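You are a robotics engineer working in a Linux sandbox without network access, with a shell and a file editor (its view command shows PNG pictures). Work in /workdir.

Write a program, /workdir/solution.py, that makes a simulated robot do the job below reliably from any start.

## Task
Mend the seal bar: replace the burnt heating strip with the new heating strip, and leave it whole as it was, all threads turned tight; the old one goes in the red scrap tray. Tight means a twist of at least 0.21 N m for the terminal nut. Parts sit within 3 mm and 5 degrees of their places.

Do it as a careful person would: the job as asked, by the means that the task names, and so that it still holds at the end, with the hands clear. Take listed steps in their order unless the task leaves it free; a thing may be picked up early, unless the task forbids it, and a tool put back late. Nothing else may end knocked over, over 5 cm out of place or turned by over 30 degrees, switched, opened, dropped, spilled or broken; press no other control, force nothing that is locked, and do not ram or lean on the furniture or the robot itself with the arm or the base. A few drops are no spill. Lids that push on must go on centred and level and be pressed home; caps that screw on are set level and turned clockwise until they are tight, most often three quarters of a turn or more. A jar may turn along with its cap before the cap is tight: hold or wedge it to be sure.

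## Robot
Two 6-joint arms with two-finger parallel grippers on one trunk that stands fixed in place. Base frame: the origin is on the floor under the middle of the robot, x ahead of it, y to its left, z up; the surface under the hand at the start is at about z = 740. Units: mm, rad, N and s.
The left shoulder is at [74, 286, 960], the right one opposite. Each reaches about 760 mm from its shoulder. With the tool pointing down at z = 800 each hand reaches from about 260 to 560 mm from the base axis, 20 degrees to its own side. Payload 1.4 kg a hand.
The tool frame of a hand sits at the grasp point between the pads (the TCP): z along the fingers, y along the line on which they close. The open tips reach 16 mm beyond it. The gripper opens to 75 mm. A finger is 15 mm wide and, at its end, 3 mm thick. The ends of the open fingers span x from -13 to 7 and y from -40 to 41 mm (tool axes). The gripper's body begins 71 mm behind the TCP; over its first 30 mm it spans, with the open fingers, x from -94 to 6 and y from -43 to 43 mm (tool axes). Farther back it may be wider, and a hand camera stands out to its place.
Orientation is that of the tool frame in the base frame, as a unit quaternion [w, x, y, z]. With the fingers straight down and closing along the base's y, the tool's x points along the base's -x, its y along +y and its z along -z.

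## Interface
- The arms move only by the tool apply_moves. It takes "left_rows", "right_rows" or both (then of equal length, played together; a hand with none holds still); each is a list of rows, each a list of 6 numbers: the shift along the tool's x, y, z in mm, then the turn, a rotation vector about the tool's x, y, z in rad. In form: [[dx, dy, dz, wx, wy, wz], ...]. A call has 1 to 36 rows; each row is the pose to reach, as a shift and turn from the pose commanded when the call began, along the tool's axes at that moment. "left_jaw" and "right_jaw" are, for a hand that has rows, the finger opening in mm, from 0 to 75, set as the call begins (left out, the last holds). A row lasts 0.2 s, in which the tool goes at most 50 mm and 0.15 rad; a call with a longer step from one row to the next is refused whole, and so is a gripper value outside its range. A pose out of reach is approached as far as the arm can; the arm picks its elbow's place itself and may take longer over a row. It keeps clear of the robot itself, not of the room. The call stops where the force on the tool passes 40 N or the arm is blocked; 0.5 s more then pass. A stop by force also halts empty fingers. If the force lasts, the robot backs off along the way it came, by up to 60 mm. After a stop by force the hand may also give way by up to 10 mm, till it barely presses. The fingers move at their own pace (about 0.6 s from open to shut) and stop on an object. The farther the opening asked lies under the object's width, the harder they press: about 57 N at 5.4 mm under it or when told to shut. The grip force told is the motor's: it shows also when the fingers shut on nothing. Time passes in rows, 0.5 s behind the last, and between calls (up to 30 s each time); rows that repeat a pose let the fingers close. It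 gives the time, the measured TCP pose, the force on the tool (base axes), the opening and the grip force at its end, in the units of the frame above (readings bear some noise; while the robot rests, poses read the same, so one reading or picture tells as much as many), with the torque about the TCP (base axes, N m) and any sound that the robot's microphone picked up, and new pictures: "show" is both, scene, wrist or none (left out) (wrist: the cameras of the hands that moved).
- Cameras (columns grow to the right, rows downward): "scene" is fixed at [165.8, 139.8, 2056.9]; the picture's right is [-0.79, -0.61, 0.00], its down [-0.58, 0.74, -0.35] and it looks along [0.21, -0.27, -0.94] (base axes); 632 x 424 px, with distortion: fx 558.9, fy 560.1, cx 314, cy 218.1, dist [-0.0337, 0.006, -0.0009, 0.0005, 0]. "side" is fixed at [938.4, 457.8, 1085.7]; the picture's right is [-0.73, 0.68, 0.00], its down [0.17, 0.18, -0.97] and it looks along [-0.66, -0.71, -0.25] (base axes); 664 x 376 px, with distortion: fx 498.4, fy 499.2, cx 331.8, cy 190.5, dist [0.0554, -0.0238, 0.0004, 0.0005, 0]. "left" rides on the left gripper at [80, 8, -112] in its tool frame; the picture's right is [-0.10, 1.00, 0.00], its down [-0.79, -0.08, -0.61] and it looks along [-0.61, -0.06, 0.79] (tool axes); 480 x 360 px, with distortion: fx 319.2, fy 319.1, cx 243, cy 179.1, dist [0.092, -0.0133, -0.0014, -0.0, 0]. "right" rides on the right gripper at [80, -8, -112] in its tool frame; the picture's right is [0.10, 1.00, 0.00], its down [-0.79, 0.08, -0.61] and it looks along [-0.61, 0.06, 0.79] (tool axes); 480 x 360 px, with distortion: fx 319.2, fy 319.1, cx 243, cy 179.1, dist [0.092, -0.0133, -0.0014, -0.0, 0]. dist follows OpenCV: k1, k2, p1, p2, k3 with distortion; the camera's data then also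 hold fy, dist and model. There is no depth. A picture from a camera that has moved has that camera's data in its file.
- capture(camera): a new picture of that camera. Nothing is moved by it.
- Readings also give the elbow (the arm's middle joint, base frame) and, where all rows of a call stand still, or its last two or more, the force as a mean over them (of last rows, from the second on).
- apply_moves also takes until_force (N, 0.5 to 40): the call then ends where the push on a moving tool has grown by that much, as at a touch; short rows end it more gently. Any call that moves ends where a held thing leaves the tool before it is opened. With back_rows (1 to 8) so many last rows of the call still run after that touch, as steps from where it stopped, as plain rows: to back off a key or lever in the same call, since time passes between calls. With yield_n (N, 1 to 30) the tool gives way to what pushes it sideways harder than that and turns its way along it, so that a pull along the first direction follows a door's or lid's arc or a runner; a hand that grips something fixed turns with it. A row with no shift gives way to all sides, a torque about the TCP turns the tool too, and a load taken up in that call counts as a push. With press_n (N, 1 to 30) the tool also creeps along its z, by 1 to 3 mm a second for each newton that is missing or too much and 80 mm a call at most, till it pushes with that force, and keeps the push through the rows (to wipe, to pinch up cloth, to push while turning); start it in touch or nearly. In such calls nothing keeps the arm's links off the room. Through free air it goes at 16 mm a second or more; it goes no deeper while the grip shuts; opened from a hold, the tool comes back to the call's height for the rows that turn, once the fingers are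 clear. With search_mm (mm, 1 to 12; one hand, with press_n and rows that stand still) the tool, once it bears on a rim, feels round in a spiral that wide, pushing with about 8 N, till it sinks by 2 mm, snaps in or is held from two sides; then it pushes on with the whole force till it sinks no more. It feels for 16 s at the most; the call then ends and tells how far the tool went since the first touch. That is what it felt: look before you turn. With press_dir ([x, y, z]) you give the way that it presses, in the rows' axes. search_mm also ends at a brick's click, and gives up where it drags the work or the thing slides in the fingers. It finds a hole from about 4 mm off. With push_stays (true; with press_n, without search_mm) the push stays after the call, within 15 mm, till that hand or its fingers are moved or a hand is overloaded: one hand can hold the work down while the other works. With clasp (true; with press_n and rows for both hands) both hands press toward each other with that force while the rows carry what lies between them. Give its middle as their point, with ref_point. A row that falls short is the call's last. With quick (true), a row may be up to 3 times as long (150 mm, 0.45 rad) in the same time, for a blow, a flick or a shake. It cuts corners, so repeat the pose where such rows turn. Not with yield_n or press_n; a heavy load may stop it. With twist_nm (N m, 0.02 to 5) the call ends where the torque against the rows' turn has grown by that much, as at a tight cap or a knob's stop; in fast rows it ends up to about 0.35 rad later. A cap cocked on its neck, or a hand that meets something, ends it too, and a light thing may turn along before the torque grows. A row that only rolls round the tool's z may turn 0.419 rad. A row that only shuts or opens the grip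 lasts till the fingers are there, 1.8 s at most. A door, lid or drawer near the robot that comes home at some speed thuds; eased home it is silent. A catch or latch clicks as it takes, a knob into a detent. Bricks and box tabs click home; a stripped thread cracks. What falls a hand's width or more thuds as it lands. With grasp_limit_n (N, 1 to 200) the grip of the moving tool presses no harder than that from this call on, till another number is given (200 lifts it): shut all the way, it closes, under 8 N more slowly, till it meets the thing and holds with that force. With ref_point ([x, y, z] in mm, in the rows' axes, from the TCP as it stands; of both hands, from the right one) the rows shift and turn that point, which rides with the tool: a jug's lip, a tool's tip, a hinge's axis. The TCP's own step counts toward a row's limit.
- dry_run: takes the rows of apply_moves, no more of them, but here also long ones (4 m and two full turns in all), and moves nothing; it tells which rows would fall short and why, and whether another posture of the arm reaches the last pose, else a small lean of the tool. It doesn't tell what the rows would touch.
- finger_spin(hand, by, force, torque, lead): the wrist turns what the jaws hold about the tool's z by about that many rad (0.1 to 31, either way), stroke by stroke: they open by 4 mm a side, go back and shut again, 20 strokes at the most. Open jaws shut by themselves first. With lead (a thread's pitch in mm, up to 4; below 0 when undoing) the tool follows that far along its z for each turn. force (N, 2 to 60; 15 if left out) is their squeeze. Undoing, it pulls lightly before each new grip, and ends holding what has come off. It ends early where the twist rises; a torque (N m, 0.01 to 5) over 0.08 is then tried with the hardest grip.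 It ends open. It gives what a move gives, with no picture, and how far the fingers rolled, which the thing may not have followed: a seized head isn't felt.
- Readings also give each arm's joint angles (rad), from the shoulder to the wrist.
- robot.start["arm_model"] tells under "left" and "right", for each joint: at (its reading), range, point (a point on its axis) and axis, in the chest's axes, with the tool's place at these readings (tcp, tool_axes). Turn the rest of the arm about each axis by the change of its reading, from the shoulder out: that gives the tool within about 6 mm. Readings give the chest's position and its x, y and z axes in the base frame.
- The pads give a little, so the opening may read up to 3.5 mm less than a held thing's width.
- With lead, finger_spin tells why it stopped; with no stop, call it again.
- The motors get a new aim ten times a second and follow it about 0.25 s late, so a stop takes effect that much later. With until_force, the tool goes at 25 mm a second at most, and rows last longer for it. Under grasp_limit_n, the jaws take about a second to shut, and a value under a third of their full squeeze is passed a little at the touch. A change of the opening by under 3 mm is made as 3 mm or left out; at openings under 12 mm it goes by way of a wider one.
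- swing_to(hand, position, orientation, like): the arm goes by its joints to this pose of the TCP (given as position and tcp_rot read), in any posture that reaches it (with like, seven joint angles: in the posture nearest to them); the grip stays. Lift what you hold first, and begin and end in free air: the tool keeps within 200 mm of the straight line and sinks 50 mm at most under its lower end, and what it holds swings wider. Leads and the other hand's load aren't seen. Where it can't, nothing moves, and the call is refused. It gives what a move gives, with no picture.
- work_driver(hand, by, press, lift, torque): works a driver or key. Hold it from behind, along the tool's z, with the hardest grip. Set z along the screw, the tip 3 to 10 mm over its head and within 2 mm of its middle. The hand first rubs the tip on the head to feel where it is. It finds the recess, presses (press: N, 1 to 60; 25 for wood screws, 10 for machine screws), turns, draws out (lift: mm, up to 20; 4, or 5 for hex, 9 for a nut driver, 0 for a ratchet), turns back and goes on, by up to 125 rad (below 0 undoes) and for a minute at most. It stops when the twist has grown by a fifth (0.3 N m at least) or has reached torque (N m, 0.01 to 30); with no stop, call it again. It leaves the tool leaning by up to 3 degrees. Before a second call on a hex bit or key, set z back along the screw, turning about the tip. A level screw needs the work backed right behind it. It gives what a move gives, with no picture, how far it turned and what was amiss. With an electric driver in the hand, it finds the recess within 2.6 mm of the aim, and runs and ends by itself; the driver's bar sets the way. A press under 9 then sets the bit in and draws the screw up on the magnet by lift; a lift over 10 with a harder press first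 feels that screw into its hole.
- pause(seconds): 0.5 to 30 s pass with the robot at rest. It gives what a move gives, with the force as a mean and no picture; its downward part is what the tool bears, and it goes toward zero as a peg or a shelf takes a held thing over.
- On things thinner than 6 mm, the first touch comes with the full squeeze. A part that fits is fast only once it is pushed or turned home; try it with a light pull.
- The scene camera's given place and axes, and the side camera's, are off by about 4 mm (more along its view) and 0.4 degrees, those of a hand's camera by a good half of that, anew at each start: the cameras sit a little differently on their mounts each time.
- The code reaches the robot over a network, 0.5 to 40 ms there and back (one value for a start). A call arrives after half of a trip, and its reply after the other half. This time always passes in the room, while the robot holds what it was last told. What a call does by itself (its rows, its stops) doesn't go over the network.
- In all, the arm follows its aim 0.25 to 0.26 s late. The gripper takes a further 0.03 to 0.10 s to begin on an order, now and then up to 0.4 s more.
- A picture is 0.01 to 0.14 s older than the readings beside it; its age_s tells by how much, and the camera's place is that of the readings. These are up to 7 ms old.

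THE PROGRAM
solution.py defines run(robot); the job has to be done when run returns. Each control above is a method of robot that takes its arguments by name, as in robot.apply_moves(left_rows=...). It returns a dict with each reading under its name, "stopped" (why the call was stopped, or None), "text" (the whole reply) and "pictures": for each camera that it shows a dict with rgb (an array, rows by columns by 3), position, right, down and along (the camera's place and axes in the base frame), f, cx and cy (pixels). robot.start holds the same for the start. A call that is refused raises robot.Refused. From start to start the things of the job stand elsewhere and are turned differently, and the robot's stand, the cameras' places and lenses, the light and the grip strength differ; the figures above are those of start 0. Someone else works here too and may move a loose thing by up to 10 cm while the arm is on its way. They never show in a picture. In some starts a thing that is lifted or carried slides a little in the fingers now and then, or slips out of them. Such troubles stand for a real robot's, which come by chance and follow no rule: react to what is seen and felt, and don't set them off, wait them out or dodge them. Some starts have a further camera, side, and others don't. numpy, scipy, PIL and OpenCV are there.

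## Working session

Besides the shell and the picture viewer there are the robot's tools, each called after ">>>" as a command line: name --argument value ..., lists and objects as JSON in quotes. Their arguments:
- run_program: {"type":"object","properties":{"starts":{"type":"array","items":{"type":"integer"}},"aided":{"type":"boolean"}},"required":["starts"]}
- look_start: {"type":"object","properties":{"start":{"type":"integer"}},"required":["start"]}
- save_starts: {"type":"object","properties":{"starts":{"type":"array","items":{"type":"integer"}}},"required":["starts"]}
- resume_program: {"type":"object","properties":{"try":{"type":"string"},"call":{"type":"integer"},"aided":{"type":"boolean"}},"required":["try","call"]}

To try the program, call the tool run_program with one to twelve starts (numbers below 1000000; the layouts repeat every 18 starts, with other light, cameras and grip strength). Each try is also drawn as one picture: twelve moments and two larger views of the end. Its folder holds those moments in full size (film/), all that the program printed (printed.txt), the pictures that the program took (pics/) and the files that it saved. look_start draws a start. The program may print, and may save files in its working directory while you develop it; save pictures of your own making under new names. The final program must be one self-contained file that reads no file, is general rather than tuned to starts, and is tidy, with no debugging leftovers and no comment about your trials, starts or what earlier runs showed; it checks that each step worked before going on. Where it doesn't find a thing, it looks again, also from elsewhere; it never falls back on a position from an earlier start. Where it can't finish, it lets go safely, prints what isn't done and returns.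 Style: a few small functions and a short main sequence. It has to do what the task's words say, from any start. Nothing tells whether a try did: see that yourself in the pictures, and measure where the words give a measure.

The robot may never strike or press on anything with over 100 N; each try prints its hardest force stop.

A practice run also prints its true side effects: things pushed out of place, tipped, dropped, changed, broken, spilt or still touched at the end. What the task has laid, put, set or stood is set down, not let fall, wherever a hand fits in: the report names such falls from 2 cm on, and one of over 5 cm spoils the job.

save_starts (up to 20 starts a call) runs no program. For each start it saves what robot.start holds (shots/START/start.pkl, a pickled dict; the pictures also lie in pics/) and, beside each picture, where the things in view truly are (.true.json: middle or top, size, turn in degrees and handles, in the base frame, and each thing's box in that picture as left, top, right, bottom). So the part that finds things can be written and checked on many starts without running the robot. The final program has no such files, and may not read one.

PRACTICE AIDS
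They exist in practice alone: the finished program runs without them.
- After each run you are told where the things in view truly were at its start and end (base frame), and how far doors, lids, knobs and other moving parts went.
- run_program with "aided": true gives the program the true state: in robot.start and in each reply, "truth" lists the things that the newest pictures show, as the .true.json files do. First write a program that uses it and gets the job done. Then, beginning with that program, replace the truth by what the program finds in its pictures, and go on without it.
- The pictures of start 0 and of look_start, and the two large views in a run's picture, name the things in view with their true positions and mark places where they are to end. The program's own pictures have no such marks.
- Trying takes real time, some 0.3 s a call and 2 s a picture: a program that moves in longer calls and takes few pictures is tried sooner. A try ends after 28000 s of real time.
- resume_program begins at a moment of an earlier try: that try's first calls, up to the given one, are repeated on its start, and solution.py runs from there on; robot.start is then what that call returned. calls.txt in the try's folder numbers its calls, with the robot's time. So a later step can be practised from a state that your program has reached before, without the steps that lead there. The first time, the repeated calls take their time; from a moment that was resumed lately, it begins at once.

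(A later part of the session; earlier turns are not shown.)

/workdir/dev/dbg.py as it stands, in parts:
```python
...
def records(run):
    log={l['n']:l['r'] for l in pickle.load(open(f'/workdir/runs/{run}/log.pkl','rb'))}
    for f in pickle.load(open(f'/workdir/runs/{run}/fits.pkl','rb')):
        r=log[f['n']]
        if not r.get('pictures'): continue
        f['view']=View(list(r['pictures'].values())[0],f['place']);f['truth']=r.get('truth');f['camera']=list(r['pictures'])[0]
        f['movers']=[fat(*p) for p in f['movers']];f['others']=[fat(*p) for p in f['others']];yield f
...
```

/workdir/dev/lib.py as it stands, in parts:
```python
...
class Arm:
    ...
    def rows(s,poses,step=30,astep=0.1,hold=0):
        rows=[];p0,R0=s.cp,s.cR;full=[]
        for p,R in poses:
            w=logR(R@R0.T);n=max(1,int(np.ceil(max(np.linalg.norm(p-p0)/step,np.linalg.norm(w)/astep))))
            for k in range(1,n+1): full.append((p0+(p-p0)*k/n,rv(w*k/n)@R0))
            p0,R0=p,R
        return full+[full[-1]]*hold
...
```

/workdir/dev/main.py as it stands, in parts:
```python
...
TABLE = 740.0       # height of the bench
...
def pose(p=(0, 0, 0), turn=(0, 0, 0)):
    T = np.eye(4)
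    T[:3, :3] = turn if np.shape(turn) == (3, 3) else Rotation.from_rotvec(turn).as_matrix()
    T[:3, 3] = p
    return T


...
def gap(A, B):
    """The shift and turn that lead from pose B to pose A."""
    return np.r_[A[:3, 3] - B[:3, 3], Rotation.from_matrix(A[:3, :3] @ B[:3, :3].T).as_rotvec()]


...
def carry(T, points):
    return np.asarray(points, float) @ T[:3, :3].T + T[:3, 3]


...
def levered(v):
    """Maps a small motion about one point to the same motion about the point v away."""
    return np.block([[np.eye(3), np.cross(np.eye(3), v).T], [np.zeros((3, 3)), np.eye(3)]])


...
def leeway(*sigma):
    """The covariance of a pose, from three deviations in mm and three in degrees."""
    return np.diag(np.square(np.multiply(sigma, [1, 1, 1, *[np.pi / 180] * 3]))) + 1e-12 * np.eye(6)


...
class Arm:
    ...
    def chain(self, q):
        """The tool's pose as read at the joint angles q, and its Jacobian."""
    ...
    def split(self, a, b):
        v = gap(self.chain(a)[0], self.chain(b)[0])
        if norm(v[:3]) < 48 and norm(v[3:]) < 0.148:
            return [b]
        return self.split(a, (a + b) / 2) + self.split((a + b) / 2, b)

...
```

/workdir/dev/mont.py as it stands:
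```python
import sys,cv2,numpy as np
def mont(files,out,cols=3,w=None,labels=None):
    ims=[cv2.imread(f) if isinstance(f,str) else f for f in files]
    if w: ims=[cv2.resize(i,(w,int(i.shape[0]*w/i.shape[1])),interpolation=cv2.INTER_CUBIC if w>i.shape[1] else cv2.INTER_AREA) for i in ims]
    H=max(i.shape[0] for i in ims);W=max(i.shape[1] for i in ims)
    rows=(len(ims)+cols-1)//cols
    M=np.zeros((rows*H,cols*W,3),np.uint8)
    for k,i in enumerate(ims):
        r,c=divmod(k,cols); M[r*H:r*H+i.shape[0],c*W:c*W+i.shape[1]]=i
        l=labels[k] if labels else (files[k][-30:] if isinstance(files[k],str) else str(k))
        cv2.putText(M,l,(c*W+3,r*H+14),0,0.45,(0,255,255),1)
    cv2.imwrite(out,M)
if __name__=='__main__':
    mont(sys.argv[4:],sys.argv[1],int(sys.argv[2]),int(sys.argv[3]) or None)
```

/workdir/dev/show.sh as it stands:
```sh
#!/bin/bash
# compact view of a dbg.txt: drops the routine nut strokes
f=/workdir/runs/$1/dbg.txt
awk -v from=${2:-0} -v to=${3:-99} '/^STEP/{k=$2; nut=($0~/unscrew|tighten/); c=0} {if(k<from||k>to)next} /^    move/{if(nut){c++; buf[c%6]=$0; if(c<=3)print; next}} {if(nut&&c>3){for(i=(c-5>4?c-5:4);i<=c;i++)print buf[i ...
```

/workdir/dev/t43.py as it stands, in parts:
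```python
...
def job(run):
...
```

```bash
cd /workdir; dev/show.sh 033_start71 10 10 250 | cut -c1-235 | head -120
```

```text
STEP 10 put the cover back n=326 t=0
  plan 0.1s right lean 0 grip [-121.2    0.    18.7] to [ 368.7 -126.7  767. ] 45
  look 328  | jig 0.74 arm(0.0 0.5 -0.4|0.1 0.0 0.1) | seal bar 0.72 -0.0 -0.5 0.0 -0.1° | cover 0.75 -0.3 -0.4 0.0 0.1°
  look 330  | jig 0.74 arm(0.0 0.5 -0.3|0.1 0.0 -0.0) | seal bar 0.69 0.3 -0.3 0.0 -0.0° | cover 0.62 0.5 -0.3 0.0 -0.4°
    move 331 r (0.1 -0.1 0.4|-0.0 -0.0 0.2) F [0.3 0.1 1.9] M 0.06 jaw 38.0
    move 332 r  F [1.  0.  1.4] M 0.04 jaw 21.0
    move 333 r (-1.8 -0.3 0.5|-0.0 0.2 -0.1) F [ 0.3 -0.3 -3.3] M -0.01 jaw 21.0
  look 334  | jig 0.75 arm(-0.4 -0.3 -0.1|-0.1 0.1 -0.0) | seal bar 0.71 -0.1 -0.4 0.0 -0.1° | load 0.54 0.67 (0.5 -0.1 0.3|-0.0 -0.0 0.4)
  look 336  | jig 0.82 arm(-0.2 0.4 0.0|0.1 0.0 -0.2) | seal bar 0.73 0.3 -0.6 0.0 -0.2° | load 0.60 0.72 (0.5 -0.1 0.3|0.0 0.0 0.5) at [-143.3    0.6   97. ] far [144.6   0.8 105.2]
  look 338  | jig 0.70 arm(0.1 0.1 0.1|-0.0 -0.1 -0.2) | seal bar 0.59 0.2 -0.2 0.0 -0.0° | load 0.58 0.71 (0.6 -0.1 0.3|0.0 -0.0 0.4) at [-144.6    1.6   56.2] far [143.3   0.7  61.5]
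    at [ 0.2 -0.8  7.1] [143.9  -3.4  20.6]
    move 340 r (2.4 0.3 2.5|0.0 -0.1 0.0) F [-1.5 -1.   1.8] M -0.05 jaw 20.9
    move 341 r (2.9 0.8 5.7|-0.2 0.1 -0.0) F [2.6 1.6 8.2] M -0.03 jaw 20.9
  look 342  | jig 0.54 arm(0.3 0.0 -0.2|-0.2 -0.2 -0.4) | seal bar 0.44 | load 0.56 0.62 (0.8 -0.5 0.4|-0.1 -0.0 0.3) at [-140.5   -2.1   31. ] far [147.5  -3.3  30.8]
    at [ 3.5 -2.1  4. ] [147.5  -3.3   3.8]
  MISHAP 342 the cover does not go down thread<transfer<refit<persist
  look 346  | jig 0.72 arm(-0.0 0.0 0.2|0.0 0.0 0.1) | seal bar 0.61 0.0 -0.0 0.0 0.1° | load 0.49 0.56 (0.6 -0.2 0.4|-0.1 -0.0 0.5)
    move 348 r (-0.9 -1.1 3.8|-0.0 0.2 -0.2) F [-0.3 -0.3  4.1] M 0.00 jaw 20.9
  look 351  | jig 0.72 arm(0.2 -0.2 0.0|-0.0 -0.0 0.2) | seal bar 0.60 0.3 -0.2 0.0 0.0° | cover 0.68 -0.7 -0.6 0.0 0.1°
  plan 0.1s right lean 0 grip [-121.2    0.    18.7] to [ 368.6 -126.2  767. ] 45
  look 354  | jig 0.69 arm(0.2 -0.2 0.2|-0.0 -0.0 0.1) | seal bar 0.59 0.1 -0.3 0.0 0.0° | cover 0.76 -0.5 0.6 0.0 0.3°
  look 356  | jig 0.72 arm(0.1 0.3 -0.0|0.1 -0.0 0.1) | seal bar 0.61 0.3 -0.1 0.0 0.1° | cover 0.67 0.5 -0.6 0.0 -0.3°
    move 357 r (-0.7 0.4 -0.2|0.1 0.0 0.2) F [-0.2  0.3  0.9] M 0.00 jaw 37.9
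    move 358 r  F [0.1 0.1 1. ] M 0.03 jaw 20.9
    move 359 r (-1.8 0.3 0.8|0.2 0.3 -0.2) F [-0.3  0.  -1.9] M -0.02 jaw 20.9
  look 360  | jig 0.69 arm(-0.2 -0.3 0.1|-0.1 0.0 -0.0) | seal bar 0.48 -0.1 -0.2 0.0 -0.1° | load 0.61 0.62 (0.4 -0.2 0.4|-0.1 0.0 0.7)
  look 362  | jig 0.48 arm(-0.9 0.5 -0.0|0.1 0.2 -0.4) | seal bar 0.60 -0.2 -0.2 -0.0 0.1° | load 0.66 0.58 (0.5 -0.0 0.4|-0.0 0.0 0.7) at [-142.6    5.6   96.2] far [145.3   3.8 103.5]
  look 364  | jig 0.57 arm(-0.3 0.3 -0.1|0.0 0.0 -0.1) | seal bar 0.50 0.3 -0.5 0.0 0.1° | load 0.60 0.62 (0.5 -0.3 0.4|-0.1 0.0 0.7) at [-146.4    0.6   55.7] far [141.6  -1.   61.8]
    at [ 0.2 -1.1  6.6] [143.9  -2.5  20.1]
    move 366 r (1.6 0.2 1.6|-0.2 -0.2 0.1) F [-1.  -0.9  0.2] M -0.05 jaw 20.9
    move 367 r (2.5 -0.5 4.6|-0.3 -0.0 -0.4) F [0.9 1.7 6.1] M -0.07 jaw 20.9
  look 368  | jig 0.54 arm(-0.0 0.6 -0.2|0.0 -0.1 -0.1) | seal bar 0.39 | load 0.59 0.67 (0.7 -0.4 0.4|-0.1 -0.0 0.5) at [-141.7   -1.8   30. ] far [146.3  -3.6  30. ]
    at [ 2.3 -1.8  3. ] [146.3  -3.6   3. ]
  look 369  | jig 0.43 | cover 0.71 4.0 1.1 0.0 -0.3°
    at [ 3.7 -1.3 -0. ] [147.7  -2.8  -0. ]
  look 371  | jig 0.55 arm(-0.1 0.1 -0.1|-0.0 0.0 0.1) | seal bar 0.50 0.3 -0.5 0.0 0.0° | cover 0.67 0.1 0.0 0.0 -0.0°
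    at [ 0.2 -1.6 -0. ] [144.2  -3.4  -0. ]
  look 374  | jig 0.67 arm(0.5 -0.5 0.1|-0.1 -0.1 -0.2) | seal bar 0.62 0.1 -0.2 0.0 0.2° | cover 0.81 0.1 0.1 0.0 -0.0°
  look 377  | jig 0.54 arm(0.8 -1.3 0.3|-0.2 -0.2 0.0) | seal bar 0.59 0.6 0.1 0.0 0.6°
  pin 377 0s  | cover 0.53 -2.2 1.3 5.8 0.9° pitch 2.0 [ 368.7 -125.9  772.8] yaw 46 z-axis [ -2  -2 100]  {} [('non-stick', [368.0, -136.0, 775.0], -135.0, 0)]
  MISHAP 377 the far end of the cover is not down check_far_end<thread<transfer<refit<persist
    move 378 r  F [-0.2 -1.9 -1.1] M 0.04 jaw 44.9
  plan 0.1s right lean 0 grip [-121.2    0.    18.7] to [ 368.9 -125.8  767. ] 46
  fingers 0.83 (0.1 -0.0 -0.2|0.0 -0.0 -0.0)
  look 380  | jig 0.55 arm(-1.6 16.9 5.6|-0.9 -1.9 2.8) | seal bar 0.57 0.0 0.8 0.0 0.0°
  look 382  | jig 0.67 arm(-4.7 1.8 -3.2|0.1 -1.7 -0.0) | seal bar 0.64 0.4 0.5 0.0 -0.1° | cover 0.66 0.7 -0.3 0.0 -0.4° pitch 2.0
  look 384  | jig 0.67 arm(0.3 -2.1 0.2|-0.4 -0.6 -0.1) | seal bar 0.64 0.2 0.6 0.0 -0.1° | cover 0.74 0.3 0.0 -0.0 -0.1° pitch 2.0
    move 385 r (-0.3 1.9 -0.0|0.2 -0.0 -0.0) F [ 0.2 -0.1  2. ] M 0.04 jaw 37.9
    move 386 r  F [ 0.1 -0.5  1.2] M 0.06 jaw 21.0
    move 387 r (-0.2 -0.8 -0.3|-0.4 0.2 0.0) F [ 0.6 -0.6 -1. ] M 0.00 jaw 21.0
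  look 388  | jig 0.82 arm(0.8 -0.3 -0.2|-0.1 -0.1 -0.2) | seal bar 0.75 0.0 0.4 0.0 -0.1° | load 0.65 0.67 (-0.9 -0.2 0.1|-0.0 0.1 0.4) at [-142.8    0.    89.8] far [145.1  -2.   97.4]
  look 390  | jig 0.82 arm(-0.0 0.5 -0.3|0.1 0.1 0.0) | seal bar 0.76 0.0 0.2 0.0 -0.2° | load 0.67 0.66 (-0.9 -0.1 0.1|-0.0 0.1 0.5) at [-143.8    0.    94. ] far [144.1  -0.3 100.2]
  look 392  | jig 0.72 arm(0.2 -1.0 -0.1|-0.2 -0.1 -0.1) | seal bar 0.64 0.0 0.3 0.0 -0.2° | load 0.73 0.71 (-0.8 -0.1 0.1|-0.1 0.1 0.5) at [-146.6    1.    55.1] far [141.4   1.6  60. ]
    at [ 1.1 -0.5  5.7] [144.7  -0.9  20.2]
    move 394 r (4.0 3.6 1.2|0.9 -0.8 0.0) F [-1.2 -0.7  1.2] M 0.04 jaw 20.9
    move 395 r (5.4 2.8 2.9|0.7 -1.0 -0.2) F [-0.5  1.6  5.9] M 0.02 jaw 20.9
  look 396  | jig 0.59 arm(-0.3 0.8 -1.1|0.1 0.0 -0.2) | seal bar 0.45 | load 0.77 0.76 (-0.6 -0.1 0.2|-0.0 0.1 0.6) at [-136.9   -0.8   26.8] far [151.   -3.4  33.6]
    at [ 7.1 -0.8 -0.2] [151.   -3.4   6.6]
  MISHAP 396 the cover does not go down thread<transfer<refit<persist
  look 400  | jig 0.69 arm(4.7 -0.3 3.5|0.2 -1.1 0.4) | seal bar 0.70 -0.7 0.2 0.0 -0.1° | load 0.69 0.72 (-0.4 -0.1 0.2|-0.0 0.1 0.6)
    move 402 r (5.7 2.0 7.6|0.5 -1.4 0.1) F [-0.8  0.5  6.6] M 0.06 jaw 20.9
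  look 405  | jig 0.68 arm(0.4 -0.4 0.8|0.0 -0.2 0.2) | seal bar 0.73 -0.5 0.5 0.0 -0.1° | cover 0.69 6.1 3.4 0.0 0.6°
  plan 0.1s right lean 0 grip [-121.2    0.    18.7] to [ 367.8 -125.5  767. ] 45
  look 408  | jig 0.70 arm(0.7 0.5 0.9|0.1 -0.2 -0.1) | seal bar 0.65 -0.4 0.3 0.0 0.0° | cover 0.71 -0.1 -1.1 0.0 -0.2°
  look 410  | jig 0.72 arm(0.3 -0.4 0.1|-0.0 -0.1 0.1) | seal bar 0.68 -0.4 0.4 0.0 -0.2° | cover 0.66 0.4 0.8 -0.0 0.1°
    move 411 r (1.2 -0.7 2.8|-0.1 -0.3 0.1) F [-0.5  0.   3.3] M 0.01 jaw 37.8
    move 412 r  F [-0.1 -0.7  1.3] M -0.01 jaw 21.1
    move 413 r (0.0 -0.0 0.0|-0.1 0.0 0.2) F [-0.9  0.  -0.5] M 0.01 jaw 21.1
  look 414  | jig 0.69 arm(-0.1 0.2 0.5|0.1 -0.0 -0.1) | seal bar 0.65 -0.4 0.2 -0.0 -0.0° | load 0.61 0.67 (-1.3 0.2 -0.4|0.0 0.1 -0.3)
  look 416  | jig 0.75 arm(-0.5 -0.5 -0.4|-0.2 0.1 -0.3) | seal bar 0.65 0.1 0.1 0.0 -0.1° | load 0.67 0.73 (-1.3 0.2 -0.3|0.0 0.2 -0.3) at [-143.7    1.4   97.7] far [144.2   0.8 105.6]
  look 418  | jig 0.67 arm(0.3 -0.8 -0.1|-0.3 -0.1 -0.1) | seal bar 0.59 0.1 0.2 0.0 -0.1° | load 0.68 0.69 (-1.2 0.2 -0.5|-0.0 0.1 -0.2) at [-146.1   -0.5   55.7] far [141.8  -1.3  61.5]
    at [-0.7  0.7  6.3] [143.   -0.1  19.5]
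    move 420 r (-1.0 0.4 -0.2|-0.4 0.3 0.3) F [-1.5 -0.4  0. ] M -0.03 jaw 21.0
    move 421 r (0.2 0.1 -0.6|0.1 -0.1 -0.2) F [ 0.1  0.7 -1.5] M -0.01 jaw 21.0
  look 422  | jig 0.55 arm(-0.1 -0.5 -0.4|-0.1 -0.0 0.1) | seal bar 0.56 -0.0 0.5 0.0 0.1° | load 0.62 0.65 (-0.0 0.2 -0.2|0.0 -0.1 -0.2) at [-144.6   -0.2   24.2] far [143.4  -2.3  25.4]
    at [-0.6 -0.2 -2.8] [143.4  -2.3  -1.6]
  look 423  | jig 0.62 arm(-0.1 0.2 0.2|-0.1 -0.1 0.2) | seal bar 0.60 0.4 -0.0 0.0 -0.1° | cover 0.65 -0.1 -0.4 0.0 -0.1°
    at [-0.4 -0.1 -0. ] [143.6  -0.4  -0. ]
  look 426  | jig 0.66 arm(0.4 0.3 0.1|0.0 -0.1 -0.0) | seal bar 0.61 0.3 0.1 0.0 -0.1° | cover 0.78 -0.3 -0.4 -0.0 -0.0°
  look 429  | jig 0.75 arm(-1.9 1.4 -0.7|0.2 0.3 0.5) | seal bar 0.73 1.3 0.2 0.0 -0.1°
  pin 429 0s  | cover 0.80 0.4 -0.2 -3.4 -0.4° pitch -1.2 [ 369.7 -126.8  763.6] yaw 45 z-axis [  2   1 100]  {} [('non-stick', [368.0, -137.0, 775.0], -135.0, 0)]
  truth [('new heati', [369.0, -136.0, 778.0], -135.0, 0), ('non-stick', [368.0, -137.0, 775.0], -135.0, 0), ('end clamp', [560.0, -79.0, 747.0], -158.0, 0), ('end clamp', [301.0, -439.0, 747.0], -23.0, 0), ('terminal ', [506.0, 70.0, 
```

```bash
cd /workdir; ls /tmp/gp_*; cat /tmp/bash_jobs.1000/7348b6aeaa24/stdout; cat /tmp/bash_jobs.1000/7348b6aeaa24/rc; python dev/mont.py view/a.jpg 2 800 runs/033_start63/ov_242.jpg runs/033_start63/ov_246.jpg runs/033_start71/ov_342.jpg runs/033_start71/ov_377.jpg
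```

```text
/tmp/gp_033_start66.pkl
/tmp/gp_033_start70.pklcat: /tmp/bash_jobs.1000/7348b6aeaa24/rc: No such file or directory
```

View /workdir/view/a.jpg

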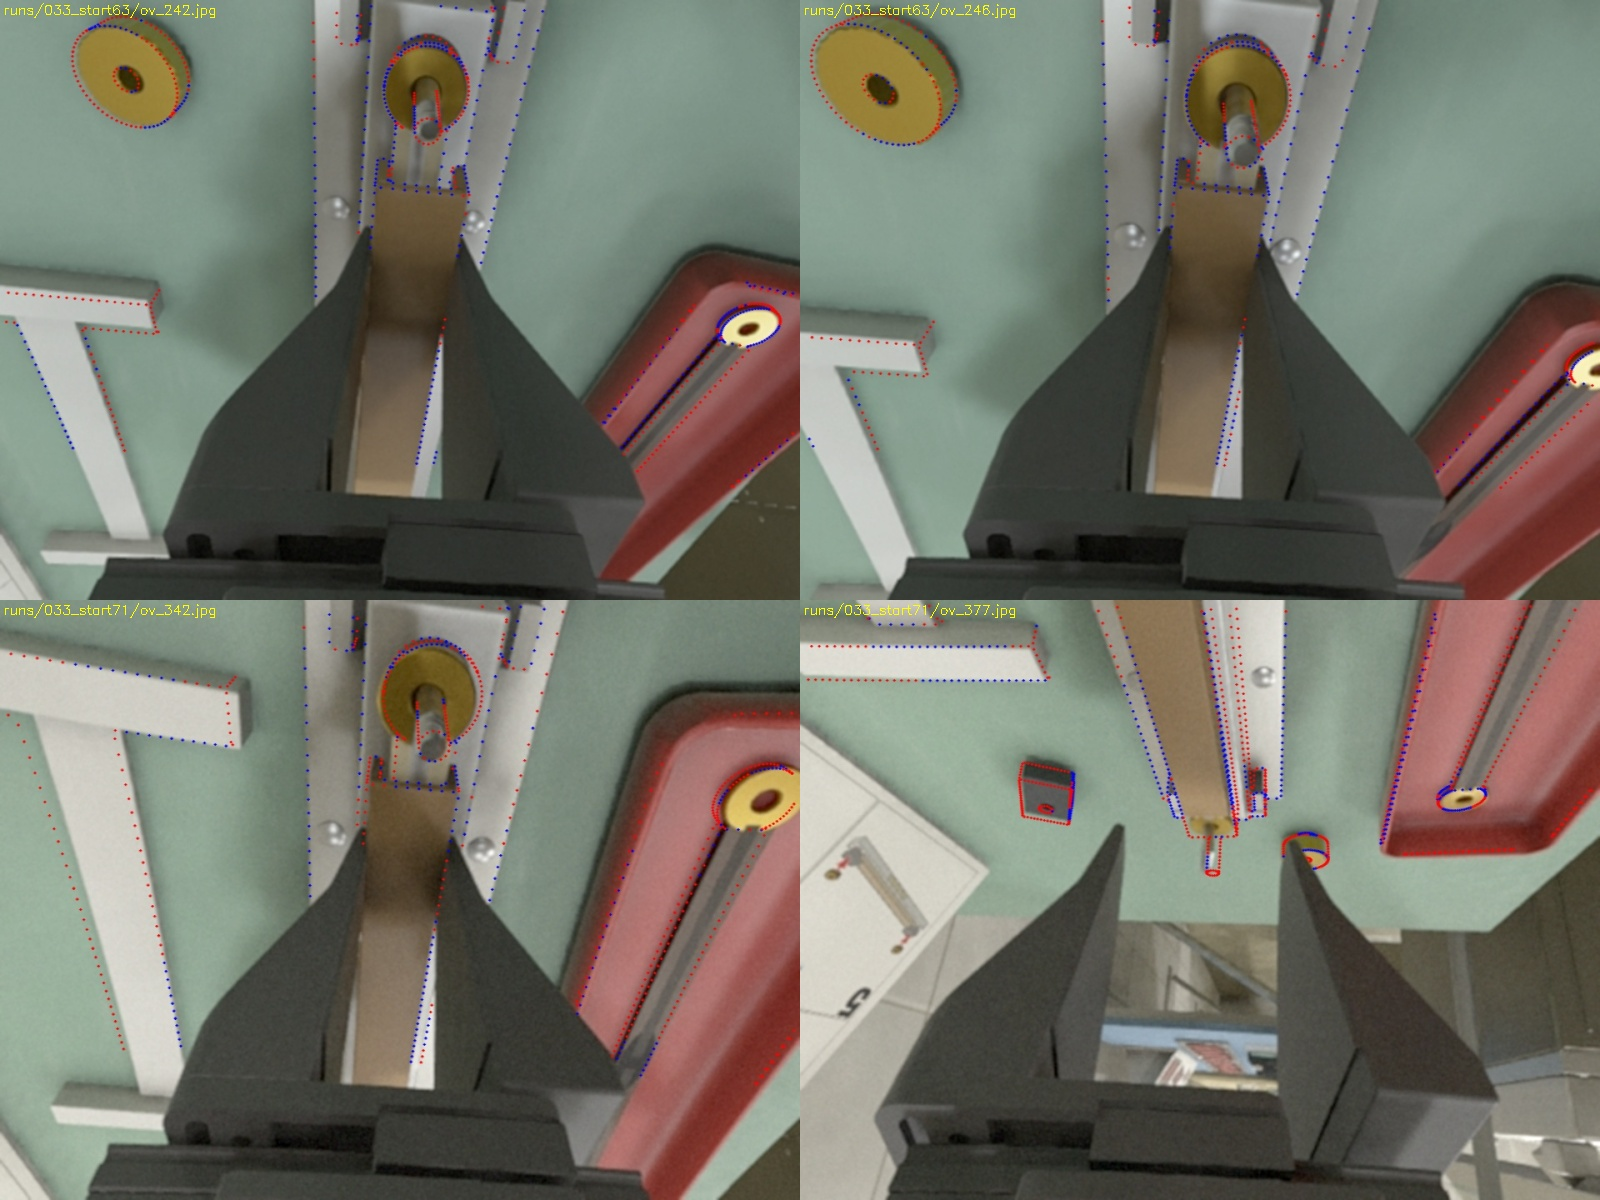

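```bash
cd /workdir; ps aux | grep t43 | head; free -m; ls -la runs/033_start71/*.pkl | tail -3; cat /tmp/bash_jobs.1000/7348b6aeaa24/stderr; ls -la /tmp/gp_*; df -h /tmp /workdir | cat
```

```text
agent     9030  0.0  0.0   4320  2608 ?        S    05:24   0:00 grep t43
               total        used        free      shared  buff/cache   available
Mem:            3984         905        3064          13         239        3079
Swap:              0           0           0
-rw-r--r-- 1 agent agent  1057296 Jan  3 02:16 runs/033_start71/ck_72.pkl
-rw-r--r-- 1 agent agent  2065724 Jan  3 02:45 runs/033_start71/fits.pkl
-rw-r--r-- 1 agent agent 84227904 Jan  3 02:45 runs/033_start71/log.pkl
-rw-r--r-- 1 agent agent  427590 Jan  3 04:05 /tmp/gp_033_start66.pkl
-rw-r--r-- 1 agent agent 1195993 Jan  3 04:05 /tmp/gp_033_start70.pkl
Filesystem      Size  Used Avail Use% Mounted on
/dev/vda        252G  5.2G   77G   7% /
/dev/vda        252G  5.2G   77G   7% /
```

```bash
cd /workdir; cat > dev/t44.py <<'E'
import sys,re,glob
for f in sorted(sum([glob.glob(f'/workdir/runs/{p}*/dbg.txt') for p in sys.argv[2:]],[])):
    step=None;rows={}
    for l in open(f):
        if l.startswith('STEP'): step=l.split(None,2)[2].split(' n=')[0]+l.split()[1]
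        elif l.startswith('    at [') : rows.setdefault(step,[]).append('%.0f'%float(l.split('[')[1].split(']')[0].split()[2]) if len(rows.get(step,[]))>6 else l.split('[')[1].split(']')[0].split()[2])
        elif 'MISHAP' in l and step in rows: rows[step].append('X')
    for k,v in rows.items():
        if sys.argv[1] in k: print(f.split('/')[3],k[-2:],' '.join(v))
E
python dev/t44.py "put a nut" 033 032; python dev/t44.py "put a clamp" 033
```

```text
033_start56 13 5.2 5.5
033_start56 15 4.6 4.4
033_start58 13 11.5 6.2 6.7
033_start58 15 5.1 5.
033_start61 13 9.2 9. 8.9 7.5 8.7 8.7 8.6 9 4 4
033_start61 15 5.6 5.2
033_start63 13 7. 5.8
033_start63 15 7.5 4.1 3.9
033_start68 13 7.9 8. 7.7 7.7 8. 8. 8. 8 8 8 8 8 8 8 8 8 8 8 8 8 8 8 8 13 12 8 8 8 X X X X X X
033_start69 13 6.6 6.5
033_start69 15 5.1 4.5
033_start71 13 5.1 5.5
033_start71 15 10.6 10.4 10.2 10.1 10.3 10.3 4.8 4
033_start56 11 17.6 13.6 13.5 13.5 4. -1.
033_start56 12 17.3 12.4 6. -1.5
033_start58 11 16.6 13.7 5.1 -0.3
033_start58 12 18.2 6.7 -0.5
033_start61 11 25.6 25.6 24.6 25.5 17.6 14.4 14.2 14 14 14 14 14 14 14 14 14 14 14 14 14 14 14 14 14 14 14 14 14 14 14 14 14 14 X 26 26 19 8 0
033_start61 12 18.5 12.9 8. -0.9
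033_start63 11 22.9 23.1 23.1 23.1 23.4 23. 23.3 16 12 12 7 -2
033_start63 12 23.1 23.6 23.5 17.9 12.5 7. -1.3
033_start68 11 25.4 25.3 26.2 25.4 25.4 25.7 25.3 25 26 26 26 26 25 26 28 27 27 27 27 27 16 16 16 16 16 5 -0
033_start68 12 18.7 15.6 15.6 15.4 15.5 6.2 -1.8
033_start69 11 17.7 14.5 14.5 14.6 7.2 0.3
033_start69 12 18. 8.4 -0.6
033_start71 11 24.7 25.1 15.7 14.2 3.4 -0.1
033_start71 12 18.5 12.5 7. -1.5
```

```bash
cd /workdir; pkill -f t43.py; python dev/t44.py "fit the new" 033 032; python dev/t44.py "put the cover" 033 032; grep -h "pin.*pitch\|pin.*new strip\|pin.*cover" runs/033*/dbg.txt | cut -c1-130; (OMP_NUM_THREADS=1 OPENBLAS_NUM_THREADS=1 timeout 300 python -c "
import sys;sys.path.insert(0,'dev')
import t43
print(t43.job('033_start56'))" 2>&1 | tail -5)
```

```text
033_start56 p9 22. 11.3 0.8
033_start58 p9 22.2 12.3 -0.5
033_start61 p9 22.6 12.1 -0.7
033_start63 p9 25.4 25.4 25.2 23. 11.3 -1.8
033_start68 p9 20. 12.5 -0.3
033_start69 p9 20.2 10.8 0.8
033_start71 p9 22. 11.9 -1.9
033_start56 10 6.6 1.8 -0. -0. -0.
033_start58 10 4.2 0. -0. -0. -0. -0.
033_start61 10 7.3 -0.9 0.
033_start63 10 6.3 0.5 X 6.1 1.2 X 5.3 2 -0 -0 -0 -0
033_start68 10 6. -1.5 0. 0. 0. 0.
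033_start69 10 5.5 -2.1 -0. 0. 0. 0.
033_start71 10 7.1 4. X 6.6 3. -0. -0. X 6 -0 X 6 -3 -0
  pin 232 0s  | new strip 0.72 -0.1 0.1 -0.1 0.0° [ 366.4 -134.1  775.9] yaw 45 z-axis [  0   0 100]  {} [('new heati', [368.0, -1
  pin 259 0s  | cover 0.93 0.3 0.3 0.2 0.1° pitch 0.2 [ 368.6 -134.4  767.2] yaw 45 z-axis [  0   0 100]  {} [('non-stick', [368.0
  pin 226 0s  | new strip 0.78 -0.1 -0.1 0.5 0.1° pitch 0.1 [ 377.7 -133.1  776.5] yaw 45 z-axis [  0   0 100]  {} [('new heati', 
  pin 256 0s  | cover 0.82 -0.1 -0.1 1.6 0.3° pitch 0.5 [ 379.1 -133.5  768.6] yaw 45 z-axis [ -1   0 100]  {} [('non-stick', [370
  pin 227 0s  | new strip 0.85 -0.2 -0.1 0.5 -0.1° pitch 0.1 [ 373.8 -133.3  776.5] yaw 45 z-axis [  0   0 100]  {} [('new heati',
  pin 250 0s  | cover 0.88 0.2 0.3 1.4 0.2° pitch 0.6 [ 374.6 -132.8  768.4] yaw 45 z-axis [ -1  -1 100]  {} [('non-stick', [369.0
  pin 230 0s  | new strip 0.69 -0.0 0.4 -0.1 0.0° [ 371.  -205.9  775.9] yaw 45 z-axis [  0   0 100]  {} [('new heati', [369.0, -2
  pin 314 0s  | cover 0.75 0.1 0.1 -0.9 -0.1° pitch -0.3 [ 372.5 -206.1  766.1] yaw 45 z-axis [  0   0 100]  {} [('non-stick', [37
  pin 235 0s  | new strip 0.85 -0.0 -0.1 0.3 0.2° [441.9 -70.1 776.3] yaw 45 z-axis [  0   0 100]  {} [('new heati', [440.0, -65.0
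  pin 265 0s  | cover 0.55 -2.1 0.2 2.9 0.4° pitch 1.0 [441.7 -71.1 769.9] yaw 45 z-axis [ -1  -1 100]  {} [('non-stick', [440.0, 
  pin 254 0s  | new strip 0.69 0.5 -0.1 -0.1 0.1° [ 471.6 -160.5  775.9] yaw 44 z-axis [  0   0 100]  {} [('new heati', [474.0, -1
  pin 265 1s  | cover 0.80 3.4 -2.1 0.0 0.2° [ 411.  -443.2  740. ] yaw 45 z-axis [  0   0 100]  {(0.0, 0.0, 1.0): 0.81, (0.0, 1.0
  pin 267 1s  | cover 0.81 0.4 -0.0 0.0 0.0° [ 411.4 -443.2  740. ] yaw 45 z-axis [  0   0 100]  {(0.0, 0.0, 1.0): 0.81, (0.0, 1.0
  pin 297 0s  | cover 0.84 0.5 -0.0 -0.7 0.2° pitch -0.3 [ 472.3 -162.2  766.3] yaw 45 z-axis [  0   0 100]  {} [('non-stick', [47
  pin 326 0s  | new strip 0.69 0.1 -0.1 0.3 0.1° [ 368.7 -127.1  776.3] yaw 45 z-axis [  0   0 100]  {} [('new heati', [367.0, -13
  pin 377 0s  | cover 0.53 -2.2 1.3 5.8 0.9° pitch 2.0 [ 368.7 -125.9  772.8] yaw 46 z-axis [ -2  -2 100]  {} [('non-stick', [368.
  pin 429 0s  | cover 0.80 0.4 -0.2 -3.4 -0.4° pitch -1.2 [ 369.7 -126.8  763.6] yaw 45 z-axis [  2   1 100]  {} [('non-stick', [3
```

```bash
cd /workdir; sed -i "s/        r=log\[f\['n'\]\]$/        r=log[f['n']];f=dict(f)/" dev/dbg.py; export OMP_NUM_THREADS=1 OPENBLAS_NUM_THREADS=1; time timeout 550 python dev/t43.py 033_start{56,58,61,63,68,69,71} 2>&1 | tail -20
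```

```text
('033_start56', 116)
('033_start58', 116)
('033_start61', 83)
('033_start63', 104)
('033_start68', 87)
('033_start69', 125)
('033_start71', 141)
real	3m19.324s
user	4m52.107s
sys	0m22.593s
```

```bash
cd /workdir; cat > dev/t45.py <<'E'
"variance components of the arm's errors"
import sys,pickle,glob
sys.path.insert(0,'/workdir/dev')
from main import *
from scipy.linalg import cho_factor,cho_solve
np.set_printoptions(suppress=True,precision=2,linewidth=200)
def links(A,q):
    T,axes,points,Ts=np.eye(4),[],[],[]
    for axis,point,R in zip(A.axes,A.points,Rotation.from_rotvec(A.axes*(q-A.zero)[:,None]).as_matrix()):
        axes.append(T[:3,:3]@axis);points.append(carry(T,point));T=T@pose(point-R@point,R);Ts.append(T)
    return np.array(axes),np.array(points),Ts,T@A.tool
def load(kind='wide',least=0.55):
    sets=[]
    for f in sorted(glob.glob('/tmp/gp_*.pkl')):
        arms,out=pickle.load(open(f,'rb'))
        for s,A in arms.items():
            o=[];seen=set()
            for x in out:
                if x['side']!=s or x['wide'][1]<least or x['moves'] in seen: continue
                seen.add(x['moves']);m,sh,info=x[kind]
                T0,J=A.chain(x['q']);T=inv(m)@x['camera']@inv(A.mount)
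                noise=inv(info+inv(leeway(50,50,50,10,10,10)))
                if np.sqrt(np.diag(noise))[:3].max()>6: continue
                ax,pt,Ts,_=links(A,x['q'])
                cm=[(pt[1]+pt[2])/2,(pt[2]+pt[3])/2,carry(T0,(-5,0,-110))];ms=[1.0,1.2,1.0];first=[1,2,5]
                tau=np.array([sum(w*ax[j]@np.cross(c-pt[j],(0,0,-9.81e-3)) for c,w,k in zip(cm,ms,first) if k>=j) for j in range(6)])
                o.append(dict(x,e=gap(T,T0),noise=noise,J=J,T=T0,Ts=Ts,tau=tau,ax=ax,pt=pt))
            if len(o)>8: sets.append((f[8:-4]+s[0],A,o))
    return sets
def components(o):
    q=np.array([x['q'] for x in o]);mv=np.array([x['moves'] for x in o]);J=np.array([x['J'] for x in o]);tau=np.array([x['tau'] for x in o]);n=len(o)
    apart=((q[:,None]-q)**2).sum(2);fresh=0.7**np.abs(mv[:,None]-mv);one=np.ones((n,n));D=np.pi/180
    C={}
    def add(name,B,k=one):
        B=B.reshape(6*n,-1);C[name]=np.float32((B@B.T)*np.kron(k,np.ones((6,6))))
    W=np.array([levered(x['T'][:3,3]-[400,0,TABLE]) for x in o]);R=np.array([block_diag(x['T'][:3,:3],x['T'][:3,:3]) for x in o])
    for j in range(6):
        add(f'fix{j}',J[:,:,j]*D)
        add(f'post{j}',J[:,:,j]*D,np.exp(-apart))
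        add(f'pass{j}',J[:,:,j]*D,np.exp(-10*apart)*fresh)
        if 'own' in USE: add(f'own{j}',J[:,:,j]*D,np.exp(-(q[:,None,j]-q[:,j])**2))
        if 'sag' in USE and 0<j: add(f'sag{j}',J[:,:,j]*D*tau[:,[j]])
        if 'sign' in USE and j>2: add(f'sign{j}',J[:,:,j]*D*np.tanh(tau[:,[j]]/0.1))
    add('basexy',W[:,:,:2]);add('basez',W[:,:,2]);add('basetilt',W[:,:,3:5]*D);add('baseyaw',W[:,:,5]*D)
    if 'tool' in USE: add('toolxyz',R[:,:,:3]);add('toolrot',R[:,:,3:]*D)
    if 'link' in USE:
        add('len',np.array([np.concatenate([np.r_[T[:3,:3],np.zeros((3,3))] for T in x['Ts'][:5]],1) for x in o]))
        add('twist',np.array([np.concatenate([levered(x['T'][:3,3]-p)[:,3:]@T[:3,:3] for T,p in zip(x['Ts'][:5],x['pt'][1:])],1) for x in o])*D)
    if 'xyz' in USE:
        I=np.tile(np.eye(6),(n,1,1));add('xyz',I[:,:,:3],np.exp(-apart));add('rot',I[:,:,3:]*D,np.exp(-apart))
    C['info']=np.float32(block_diag(*[x['noise'] for x in o]))
    if 'viewbias' in USE:
        L=np.array([np.linalg.cholesky(x['noise']) for x in o]);S=np.array([np.real(__import__('scipy.linalg').linalg.sqrtm(x['noise']*np.outer(SC,SC)))/SC[:,None] for x in o]);add('viewbias',S,np.exp(-10*apart))
    C['floor']=np.float32(np.kron(np.eye(n),np.diag([1,1,1,0,0,0])));C['floorrot']=np.float32(np.kron(np.eye(n),np.diag([0,0,0,1,1,1])*D*D))
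    return C
SC=np.array([1,1,1,150,150,150.])
def tune(sets,iters=25):
    Cs=[components(o) for _,_,o in sets];names=list(Cs[0]);th=np.array([4. if k[:3] in('fix','bas') else 1 if k in('info','viewbias') else .1 for k in names])
    for it in range(iters):
        num=np.zeros(len(th));den=num.copy();ll=0;cnt=0
        for C,(_,_,o) in zip(Cs,sets):
            y=np.concatenate([x['e'] for x in o]);K=sum(t*C[k].astype(float) for t,k in zip(th,names));K+=np.diag(np.diag(K))*1e-6;c=cho_factor(K);Ki=cho_solve(c,np.eye(len(y)));a=Ki@y
            ll+=-.5*y@a-np.log(np.diag(c[0])).sum();cnt+=len(o)
            for i,k in enumerate(names): num[i]+=a@C[k]@a;den[i]+=(Ki*C[k]).sum()
        th*=np.clip(np.maximum(num,1e-12)/np.maximum(den,1e-12),.2,5)
    print(USE,'ll/obs %.3f'%(ll/cnt),cnt,' '.join('%s=%.2f'%(k,t**.5) for k,t in zip(names,th)),flush=True)
USE=[]
if __name__=='__main__':
    sets=load(sys.argv[1]);sets=[(a,b,o[::2] if len(o)>60 else o) for a,b,o in sets];print([(a,len(o)) for a,_,o in sets])
    for u in sys.argv[2:]:
        USE=u.split(',');tune(sets)
E
export OMP_NUM_THREADS=2 OPENBLAS_NUM_THREADS=2; time python dev/t45.py wide none tool sag sign own link xyz viewbias tool,sag,sign,own,link,xyz,viewbias
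```

```text
[('033_start56l', 13), ('033_start56r', 45), ('033_start58r', 55), ('033_start61r', 38), ('033_start63r', 40), ('033_start66l', 25), ('033_start66r', 11), ('033_start68l', 19), ('033_start68r', 45), ('033_start69r', 41), ('033_start70r', 34), ('033_start71l', 14), ('033_start71r', 61)]
['none'] ll/obs 9.527 441 fix0=0.45 post0=0.22 pass0=0.13 fix1=0.03 post1=0.15 pass1=0.05 fix2=0.38 post2=0.07 pass2=0.00 fix3=2.55 post3=0.23 pass3=0.00 fix4=1.12 post4=0.33 pass4=0.00 fix5=3.24 post5=0.18 pass5=0.01 basexy=9.84 basez=0.45 basetilt=0.50 baseyaw=0.03 info=2.48 floor=0.23 floorrot=0.12
['tool'] ll/obs 9.598 441 fix0=0.43 post0=0.12 pass0=0.13 fix1=0.41 post1=0.12 pass1=0.05 fix2=0.35 post2=0.01 pass2=0.00 fix3=2.37 post3=0.12 pass3=0.00 fix4=1.14 post4=0.15 pass4=0.00 fix5=3.30 post5=0.17 pass5=0.01 basexy=10.04 basez=2.49 basetilt=0.56 baseyaw=0.03 toolxyz=2.21 toolrot=0.28 info=2.52 floor=0.22 floorrot=0.13
['sag'] ll/obs 9.606 441 fix0=0.46 post0=0.22 pass0=0.13 fix1=0.00 post1=0.13 pass1=0.05 sag1=0.01 fix2=0.37 post2=0.04 pass2=0.00 sag2=0.03 fix3=2.50 post3=0.15 pass3=0.00 sag3=0.80 fix4=1.12 post4=0.30 pass4=0.00 sag4=0.83 fix5=3.27 post5=0.16 pass5=0.01 sag5=3.64 basexy=9.55 basez=0.98 basetilt=0.47 baseyaw=0.01 info=2.49 floor=0.23 floorrot=0.12
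['sign'] ll/obs 9.588 441 fix0=0.45 post0=0.22 pass0=0.13 fix1=0.01 post1=0.13 pass1=0.05 fix2=0.41 post2=0.03 pass2=0.00 fix3=2.51 post3=0.13 pass3=0.00 sign3=0.24 fix4=1.11 post4=0.35 pass4=0.00 sign4=0.02 fix5=3.26 post5=0.18 pass5=0.01 sign5=0.42 basexy=9.54 basez=0.79 basetilt=0.47 baseyaw=0.01 info=2.48 floor=0.23 floorrot=0.12
['own'] ll/obs 9.595 441 fix0=0.47 post0=0.19 pass0=0.13 own0=0.01 fix1=0.00 post1=0.12 pass1=0.05 own1=0.23 fix2=0.08 post2=0.02 pass2=0.00 own2=0.19 fix3=2.88 post3=0.07 pass3=0.00 own3=0.52 fix4=0.46 post4=0.27 pass4=0.00 own4=1.25 fix5=3.28 post5=0.18 pass5=0.01 own5=0.00 basexy=10.08 basez=0.65 basetilt=0.59 baseyaw=0.02 info=2.49 floor=0.24 floorrot=0.12
['link'] ll/obs 9.547 441 fix0=0.42 post0=0.20 pass0=0.13 fix1=0.16 post1=0.13 pass1=0.05 fix2=0.45 post2=0.02 pass2=0.00 fix3=2.55 post3=0.17 pass3=0.00 fix4=1.16 post4=0.30 pass4=0.00 fix5=3.28 post5=0.17 pass5=0.01 basexy=10.20 basez=0.58 basetilt=0.49 baseyaw=0.03 len=1.25 twist=0.06 info=2.50 floor=0.23 floorrot=0.12
['xyz'] ll/obs 9.565 441 fix0=0.44 post0=0.18 pass0=0.13 fix1=0.05 post1=0.13 pass1=0.05 fix2=0.35 post2=0.06 pass2=0.00 fix3=2.53 post3=0.16 pass3=0.00 fix4=1.12 post4=0.24 pass4=0.00 fix5=3.26 post5=0.00 pass5=0.01 basexy=9.76 basez=0.23 basetilt=0.46 baseyaw=0.03 xyz=0.78 rot=0.29 info=2.41 floor=0.22 floorrot=0.12
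['viewbias'] ll/obs 9.565 441 fix0=0.47 post0=0.19 pass0=0.13 fix1=0.03 post1=0.15 pass1=0.05 fix2=0.39 post2=0.07 pass2=0.00 fix3=2.53 post3=0.20 pass3=0.00 fix4=1.11 post4=0.31 pass4=0.00 fix5=3.26 post5=0.15 pass5=0.01 basexy=9.89 basez=0.05 basetilt=0.49 baseyaw=0.04 info=2.22 viewbias=1.36 floor=0.23 floorrot=0.13
['tool', 'sag', 'sign', 'own', 'link', 'xyz', 'viewbias'] ll/obs 9.745 441 fix0=0.40 post0=0.09 pass0=0.14 own0=0.04 fix1=0.02 post1=0.08 pass1=0.05 own1=0.17 sag1=0.02 fix2=0.14 post2=0.00 pass2=0.00 own2=0.00 sag2=0.07 fix3=2.59 post3=0.00 pass3=0.00 own3=0.26 sag3=0.57 sign3=0.04 fix4=0.82 post4=0.02 pass4=0.00 own4=0.84 sag4=0.00 sign4=0.07 fix5=3.35 post5=0.00 pass5=0.01 own5=0.00 sag5=0.46 sign5=0.52 basexy=9.97 basez=0.06 basetilt=0.46 baseyaw=0.01 toolxyz=1.38 toolrot=0.12 len=0.05 twist=0.03 xyz=0.15 rot=0.20 info=2.23 viewbias=1.26 floor=0.22 floorrot=0.12
real	0m21.127s
user	0m34.367s
sys	0m0.898s
```

```bash
cd /workdir; export OMP_NUM_THREADS=2 OPENBLAS_NUM_THREADS=2; time python dev/t45.py firm none tool tool,viewbias; python dev/t45.py old none tool
```

```text
[('033_start56l', 12), ('033_start56r', 45), ('033_start58r', 55), ('033_start61r', 38), ('033_start63r', 40), ('033_start66l', 25), ('033_start66r', 11), ('033_start68l', 15), ('033_start68r', 45), ('033_start69r', 35), ('033_start70r', 32), ('033_start71l', 14), ('033_start71r', 61)]
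['none'] ll/obs 10.324 428 fix0=0.34 post0=0.21 pass0=0.12 fix1=0.07 post1=0.21 pass1=0.06 fix2=0.44 post2=0.05 pass2=0.01 fix3=2.45 post3=0.24 pass3=0.01 fix4=1.01 post4=0.30 pass4=0.02 fix5=3.36 post5=0.23 pass5=0.00 basexy=9.76 basez=0.02 basetilt=0.50 baseyaw=0.00 info=1.44 floor=0.18 floorrot=0.08
['tool'] ll/obs 10.451 428 fix0=0.36 post0=0.09 pass0=0.13 fix1=0.73 post1=0.13 pass1=0.06 fix2=0.36 post2=0.00 pass2=0.01 fix3=2.27 post3=0.08 pass3=0.01 fix4=1.03 post4=0.13 pass4=0.02 fix5=3.38 post5=0.14 pass5=0.00 basexy=10.15 basez=3.55 basetilt=0.70 baseyaw=0.01 toolxyz=2.96 toolrot=0.27 info=1.46 floor=0.18 floorrot=0.09
['tool', 'viewbias'] ll/obs 10.554 428 fix0=0.36 post0=0.07 pass0=0.13 fix1=0.74 post1=0.10 pass1=0.06 fix2=0.29 post2=0.00 pass2=0.01 fix3=2.34 post3=0.01 pass3=0.01 fix4=1.04 post4=0.08 pass4=0.02 fix5=3.38 post5=0.08 pass5=0.00 basexy=10.34 basez=2.76 basetilt=0.71 baseyaw=0.02 toolxyz=2.92 toolrot=0.22 info=1.22 viewbias=1.00 floor=0.19 floorrot=0.10
[('033_start56l', 13), ('033_start56r', 45), ('033_start58r', 55), ('033_start61r', 38), ('033_start63r', 40), ('033_start66l', 25), ('033_start66r', 11), ('033_start68l', 19), ('033_start68r', 45), ('033_start69r', 40), ('033_start70r', 34), ('033_start71l', 14), ('033_start71r', 61)]
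['none'] ll/obs 10.791 440 fix0=0.41 post0=0.22 pass0=0.12 fix1=0.02 post1=0.15 pass1=0.04 fix2=0.41 post2=0.04 pass2=0.00 fix3=2.45 post3=0.28 pass3=0.00 fix4=1.19 post4=0.33 pass4=0.00 fix5=3.24 post5=0.18 pass5=0.01 basexy=9.48 basez=0.52 basetilt=0.45 baseyaw=0.01 info=1.14 floor=0.40 floorrot=0.29
['tool'] ll/obs 10.808 440 fix0=0.40 post0=0.17 pass0=0.12 fix1=0.07 post1=0.16 pass1=0.04 fix2=0.42 post2=0.02 pass2=0.00 fix3=2.44 post3=0.26 pass3=0.00 fix4=1.20 post4=0.26 pass4=0.00 fix5=3.26 post5=0.15 pass5=0.01 basexy=9.72 basez=0.47 basetilt=0.45 baseyaw=0.01 toolxyz=0.94 toolrot=0.00 info=1.16 floor=0.39 floorrot=0.29
real	0m5.903s
user	0m10.516s
sys	0m0.266s
```

```bash
cd /workdir; cat > dev/t46.py <<'E'
import sys
sys.path.insert(0,'/workdir/dev')
import t45
from t45 import *
D=np.pi/180
def basis(x):
    R=block_diag(x['T'][:3,:3],x['T'][:3,:3])
    return np.c_[x['J'],levered(x['T'][:3,3]-[400,0,TABLE]),R@levered(np.array([0,0,-14.7]))]
def K_of(o,FIX,POST,PASS,kap=1):
    q=np.array([x['q'] for x in o]);mv=np.array([x['moves'] for x in o]);B=np.array([basis(x) for x in o])
    apart=((q[:,None]-q)**2).sum(2)[...,None];fresh=0.7**np.abs(mv[:,None]-mv)[...,None]
    sh=FIX+POST*np.exp(-kap*apart)+PASS*np.exp(-10*apart)*fresh
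    return ((B[:,None]*sh[:,:,None])@B.transpose(0,2,1)).transpose(0,2,1,3).reshape(6*len(o),-1),B
FIX=np.r_[np.radians([.5,.7,.5,2.5,1.2,3.3]),10,10,3,np.radians([.6,.6,.3]),2,2,2.5,np.radians([.25,.25,.25])]**2
POST=np.r_[np.radians([.12,.15,.05,.12,.17,.17]),np.zeros(12)]**2
PASS=np.r_[np.radians([.13,.06,.03,.05,.05,.05]),np.zeros(12)]**2
if __name__=='__main__':
  sets=load('firm')
  for name,A,o in sets:
    K,B=K_of(o,FIX,POST,PASS);N=block_diag(*[2.1*x['noise']+leeway(.18,.18,.18,.08,.08,.08) for x in o]);y=np.concatenate([x['e'] for x in o])
    Ki=inv(K+N);G=(B.reshape(-1,18)*FIX);m=G.T@Ki@y;sd=np.sqrt(FIX-np.einsum('ij,ik,kj->j',G,Ki,G))
    s=np.r_[[1/D]*6,1,1,1,[1/D]*3,1,1,1,[1/D]*3]
    print(name[-3:],len(o),m*s);
  print('sd',sd*s)
E
export OMP_NUM_THREADS=2 OPENBLAS_NUM_THREADS=2; time python dev/t46.py
```

```text
56l 12 [-0.25  0.26  0.2   1.48 -0.6  -0.29  1.93  4.91 -0.47 -0.32  0.09  0.05  0.64  0.97 -0.97  0.04 -0.03 -0.01]
56r 89 [-0.13  0.48 -0.01 -1.89 -0.76  4.15 -8.67 -3.89 -0.81 -0.24 -0.39 -0.07  1.26 -0.37 -4.59  0.01 -0.11  0.03]
58r 109 [-0.56  0.79 -0.15 -0.68 -1.6   4.57  8.64 -3.52  0.69 -0.43 -1.11 -0.14  1.06 -0.32 -3.57 -0.35  0.05  0.03]
61r 75 [-0.07  0.6   0.19  1.77  0.31  0.83 15.69  0.67 -2.02 -0.53 -1.24  0.05  1.51 -0.04 -4.29 -0.39 -0.11  0.01]
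63r 80 [-0.4   0.97  0.52  2.36 -1.43 -6.37 18.64  1.52 -1.47 -0.05 -1.13 -0.06 -0.16 -0.69 -7.4  -0.04  0.2  -0.03]
66l 25 [-0.12  0.34 -0.04 -0.8   1.22 -3.69 -6.46 -2.5   2.65  0.86  0.29  0.09  2.83  1.58 -3.29  0.32 -0.19  0.  ]
66r 11 [-0.18 -0.02 -0.03  2.58 -0.9   4.35  4.81  0.64  0.35  0.46  0.02 -0.04  1.7  -0.72 -0.98 -0.04  0.31  0.03]
68l 15 [ 0.5   0.54  0.24  1.93  1.41 -1.   12.18 -6.24  1.9   0.37 -0.49 -0.2   2.07  1.09 -0.8  -0.16  0.29 -0.01]
68r 45 [-0.38  0.64  0.45  4.62  0.82 -0.44 25.57 -0.52 -1.02  0.19 -0.79 -0.01  1.38  0.36 -7.07  0.12  0.34 -0.01]
69r 69 [ 0.11  0.22  0.21 -0.64  1.46  1.59 -4.23 11.87 -0.54  0.04 -0.57 -0.04  0.18 -0.13 -3.89 -0.12  0.23  0.01]
70r 32 [-0.   -0.13  0.8   3.34  0.79 -3.29 16.   -1.95 -4.97 -0.43 -0.38  0.09  1.21 -0.61 -4.86  0.17  0.27 -0.01]
71l 14 [-0.03  0.29  0.28  0.48 -0.24  3.5   2.03 15.49  0.4  -0.55  0.13 -0.08 -0.04  0.62 -1.67  0.01  0.08 -0.03]
71r 121 [ 0.43  0.69 -0.28 -2.33  0.56 -2.31 -7.99  9.51  2.84 -0.21 -0.86  0.06  1.68 -0.35 -2.02 -0.15 -0.02 -0.01]
sd [0.27 0.27 0.19 0.2  0.17 0.28 1.59 1.65 1.75 0.15 0.21 0.25 0.43 0.41 0.94 0.11 0.12 0.25]
real	0m0.941s
user	0m1.300s
sys	0m0.056s
```

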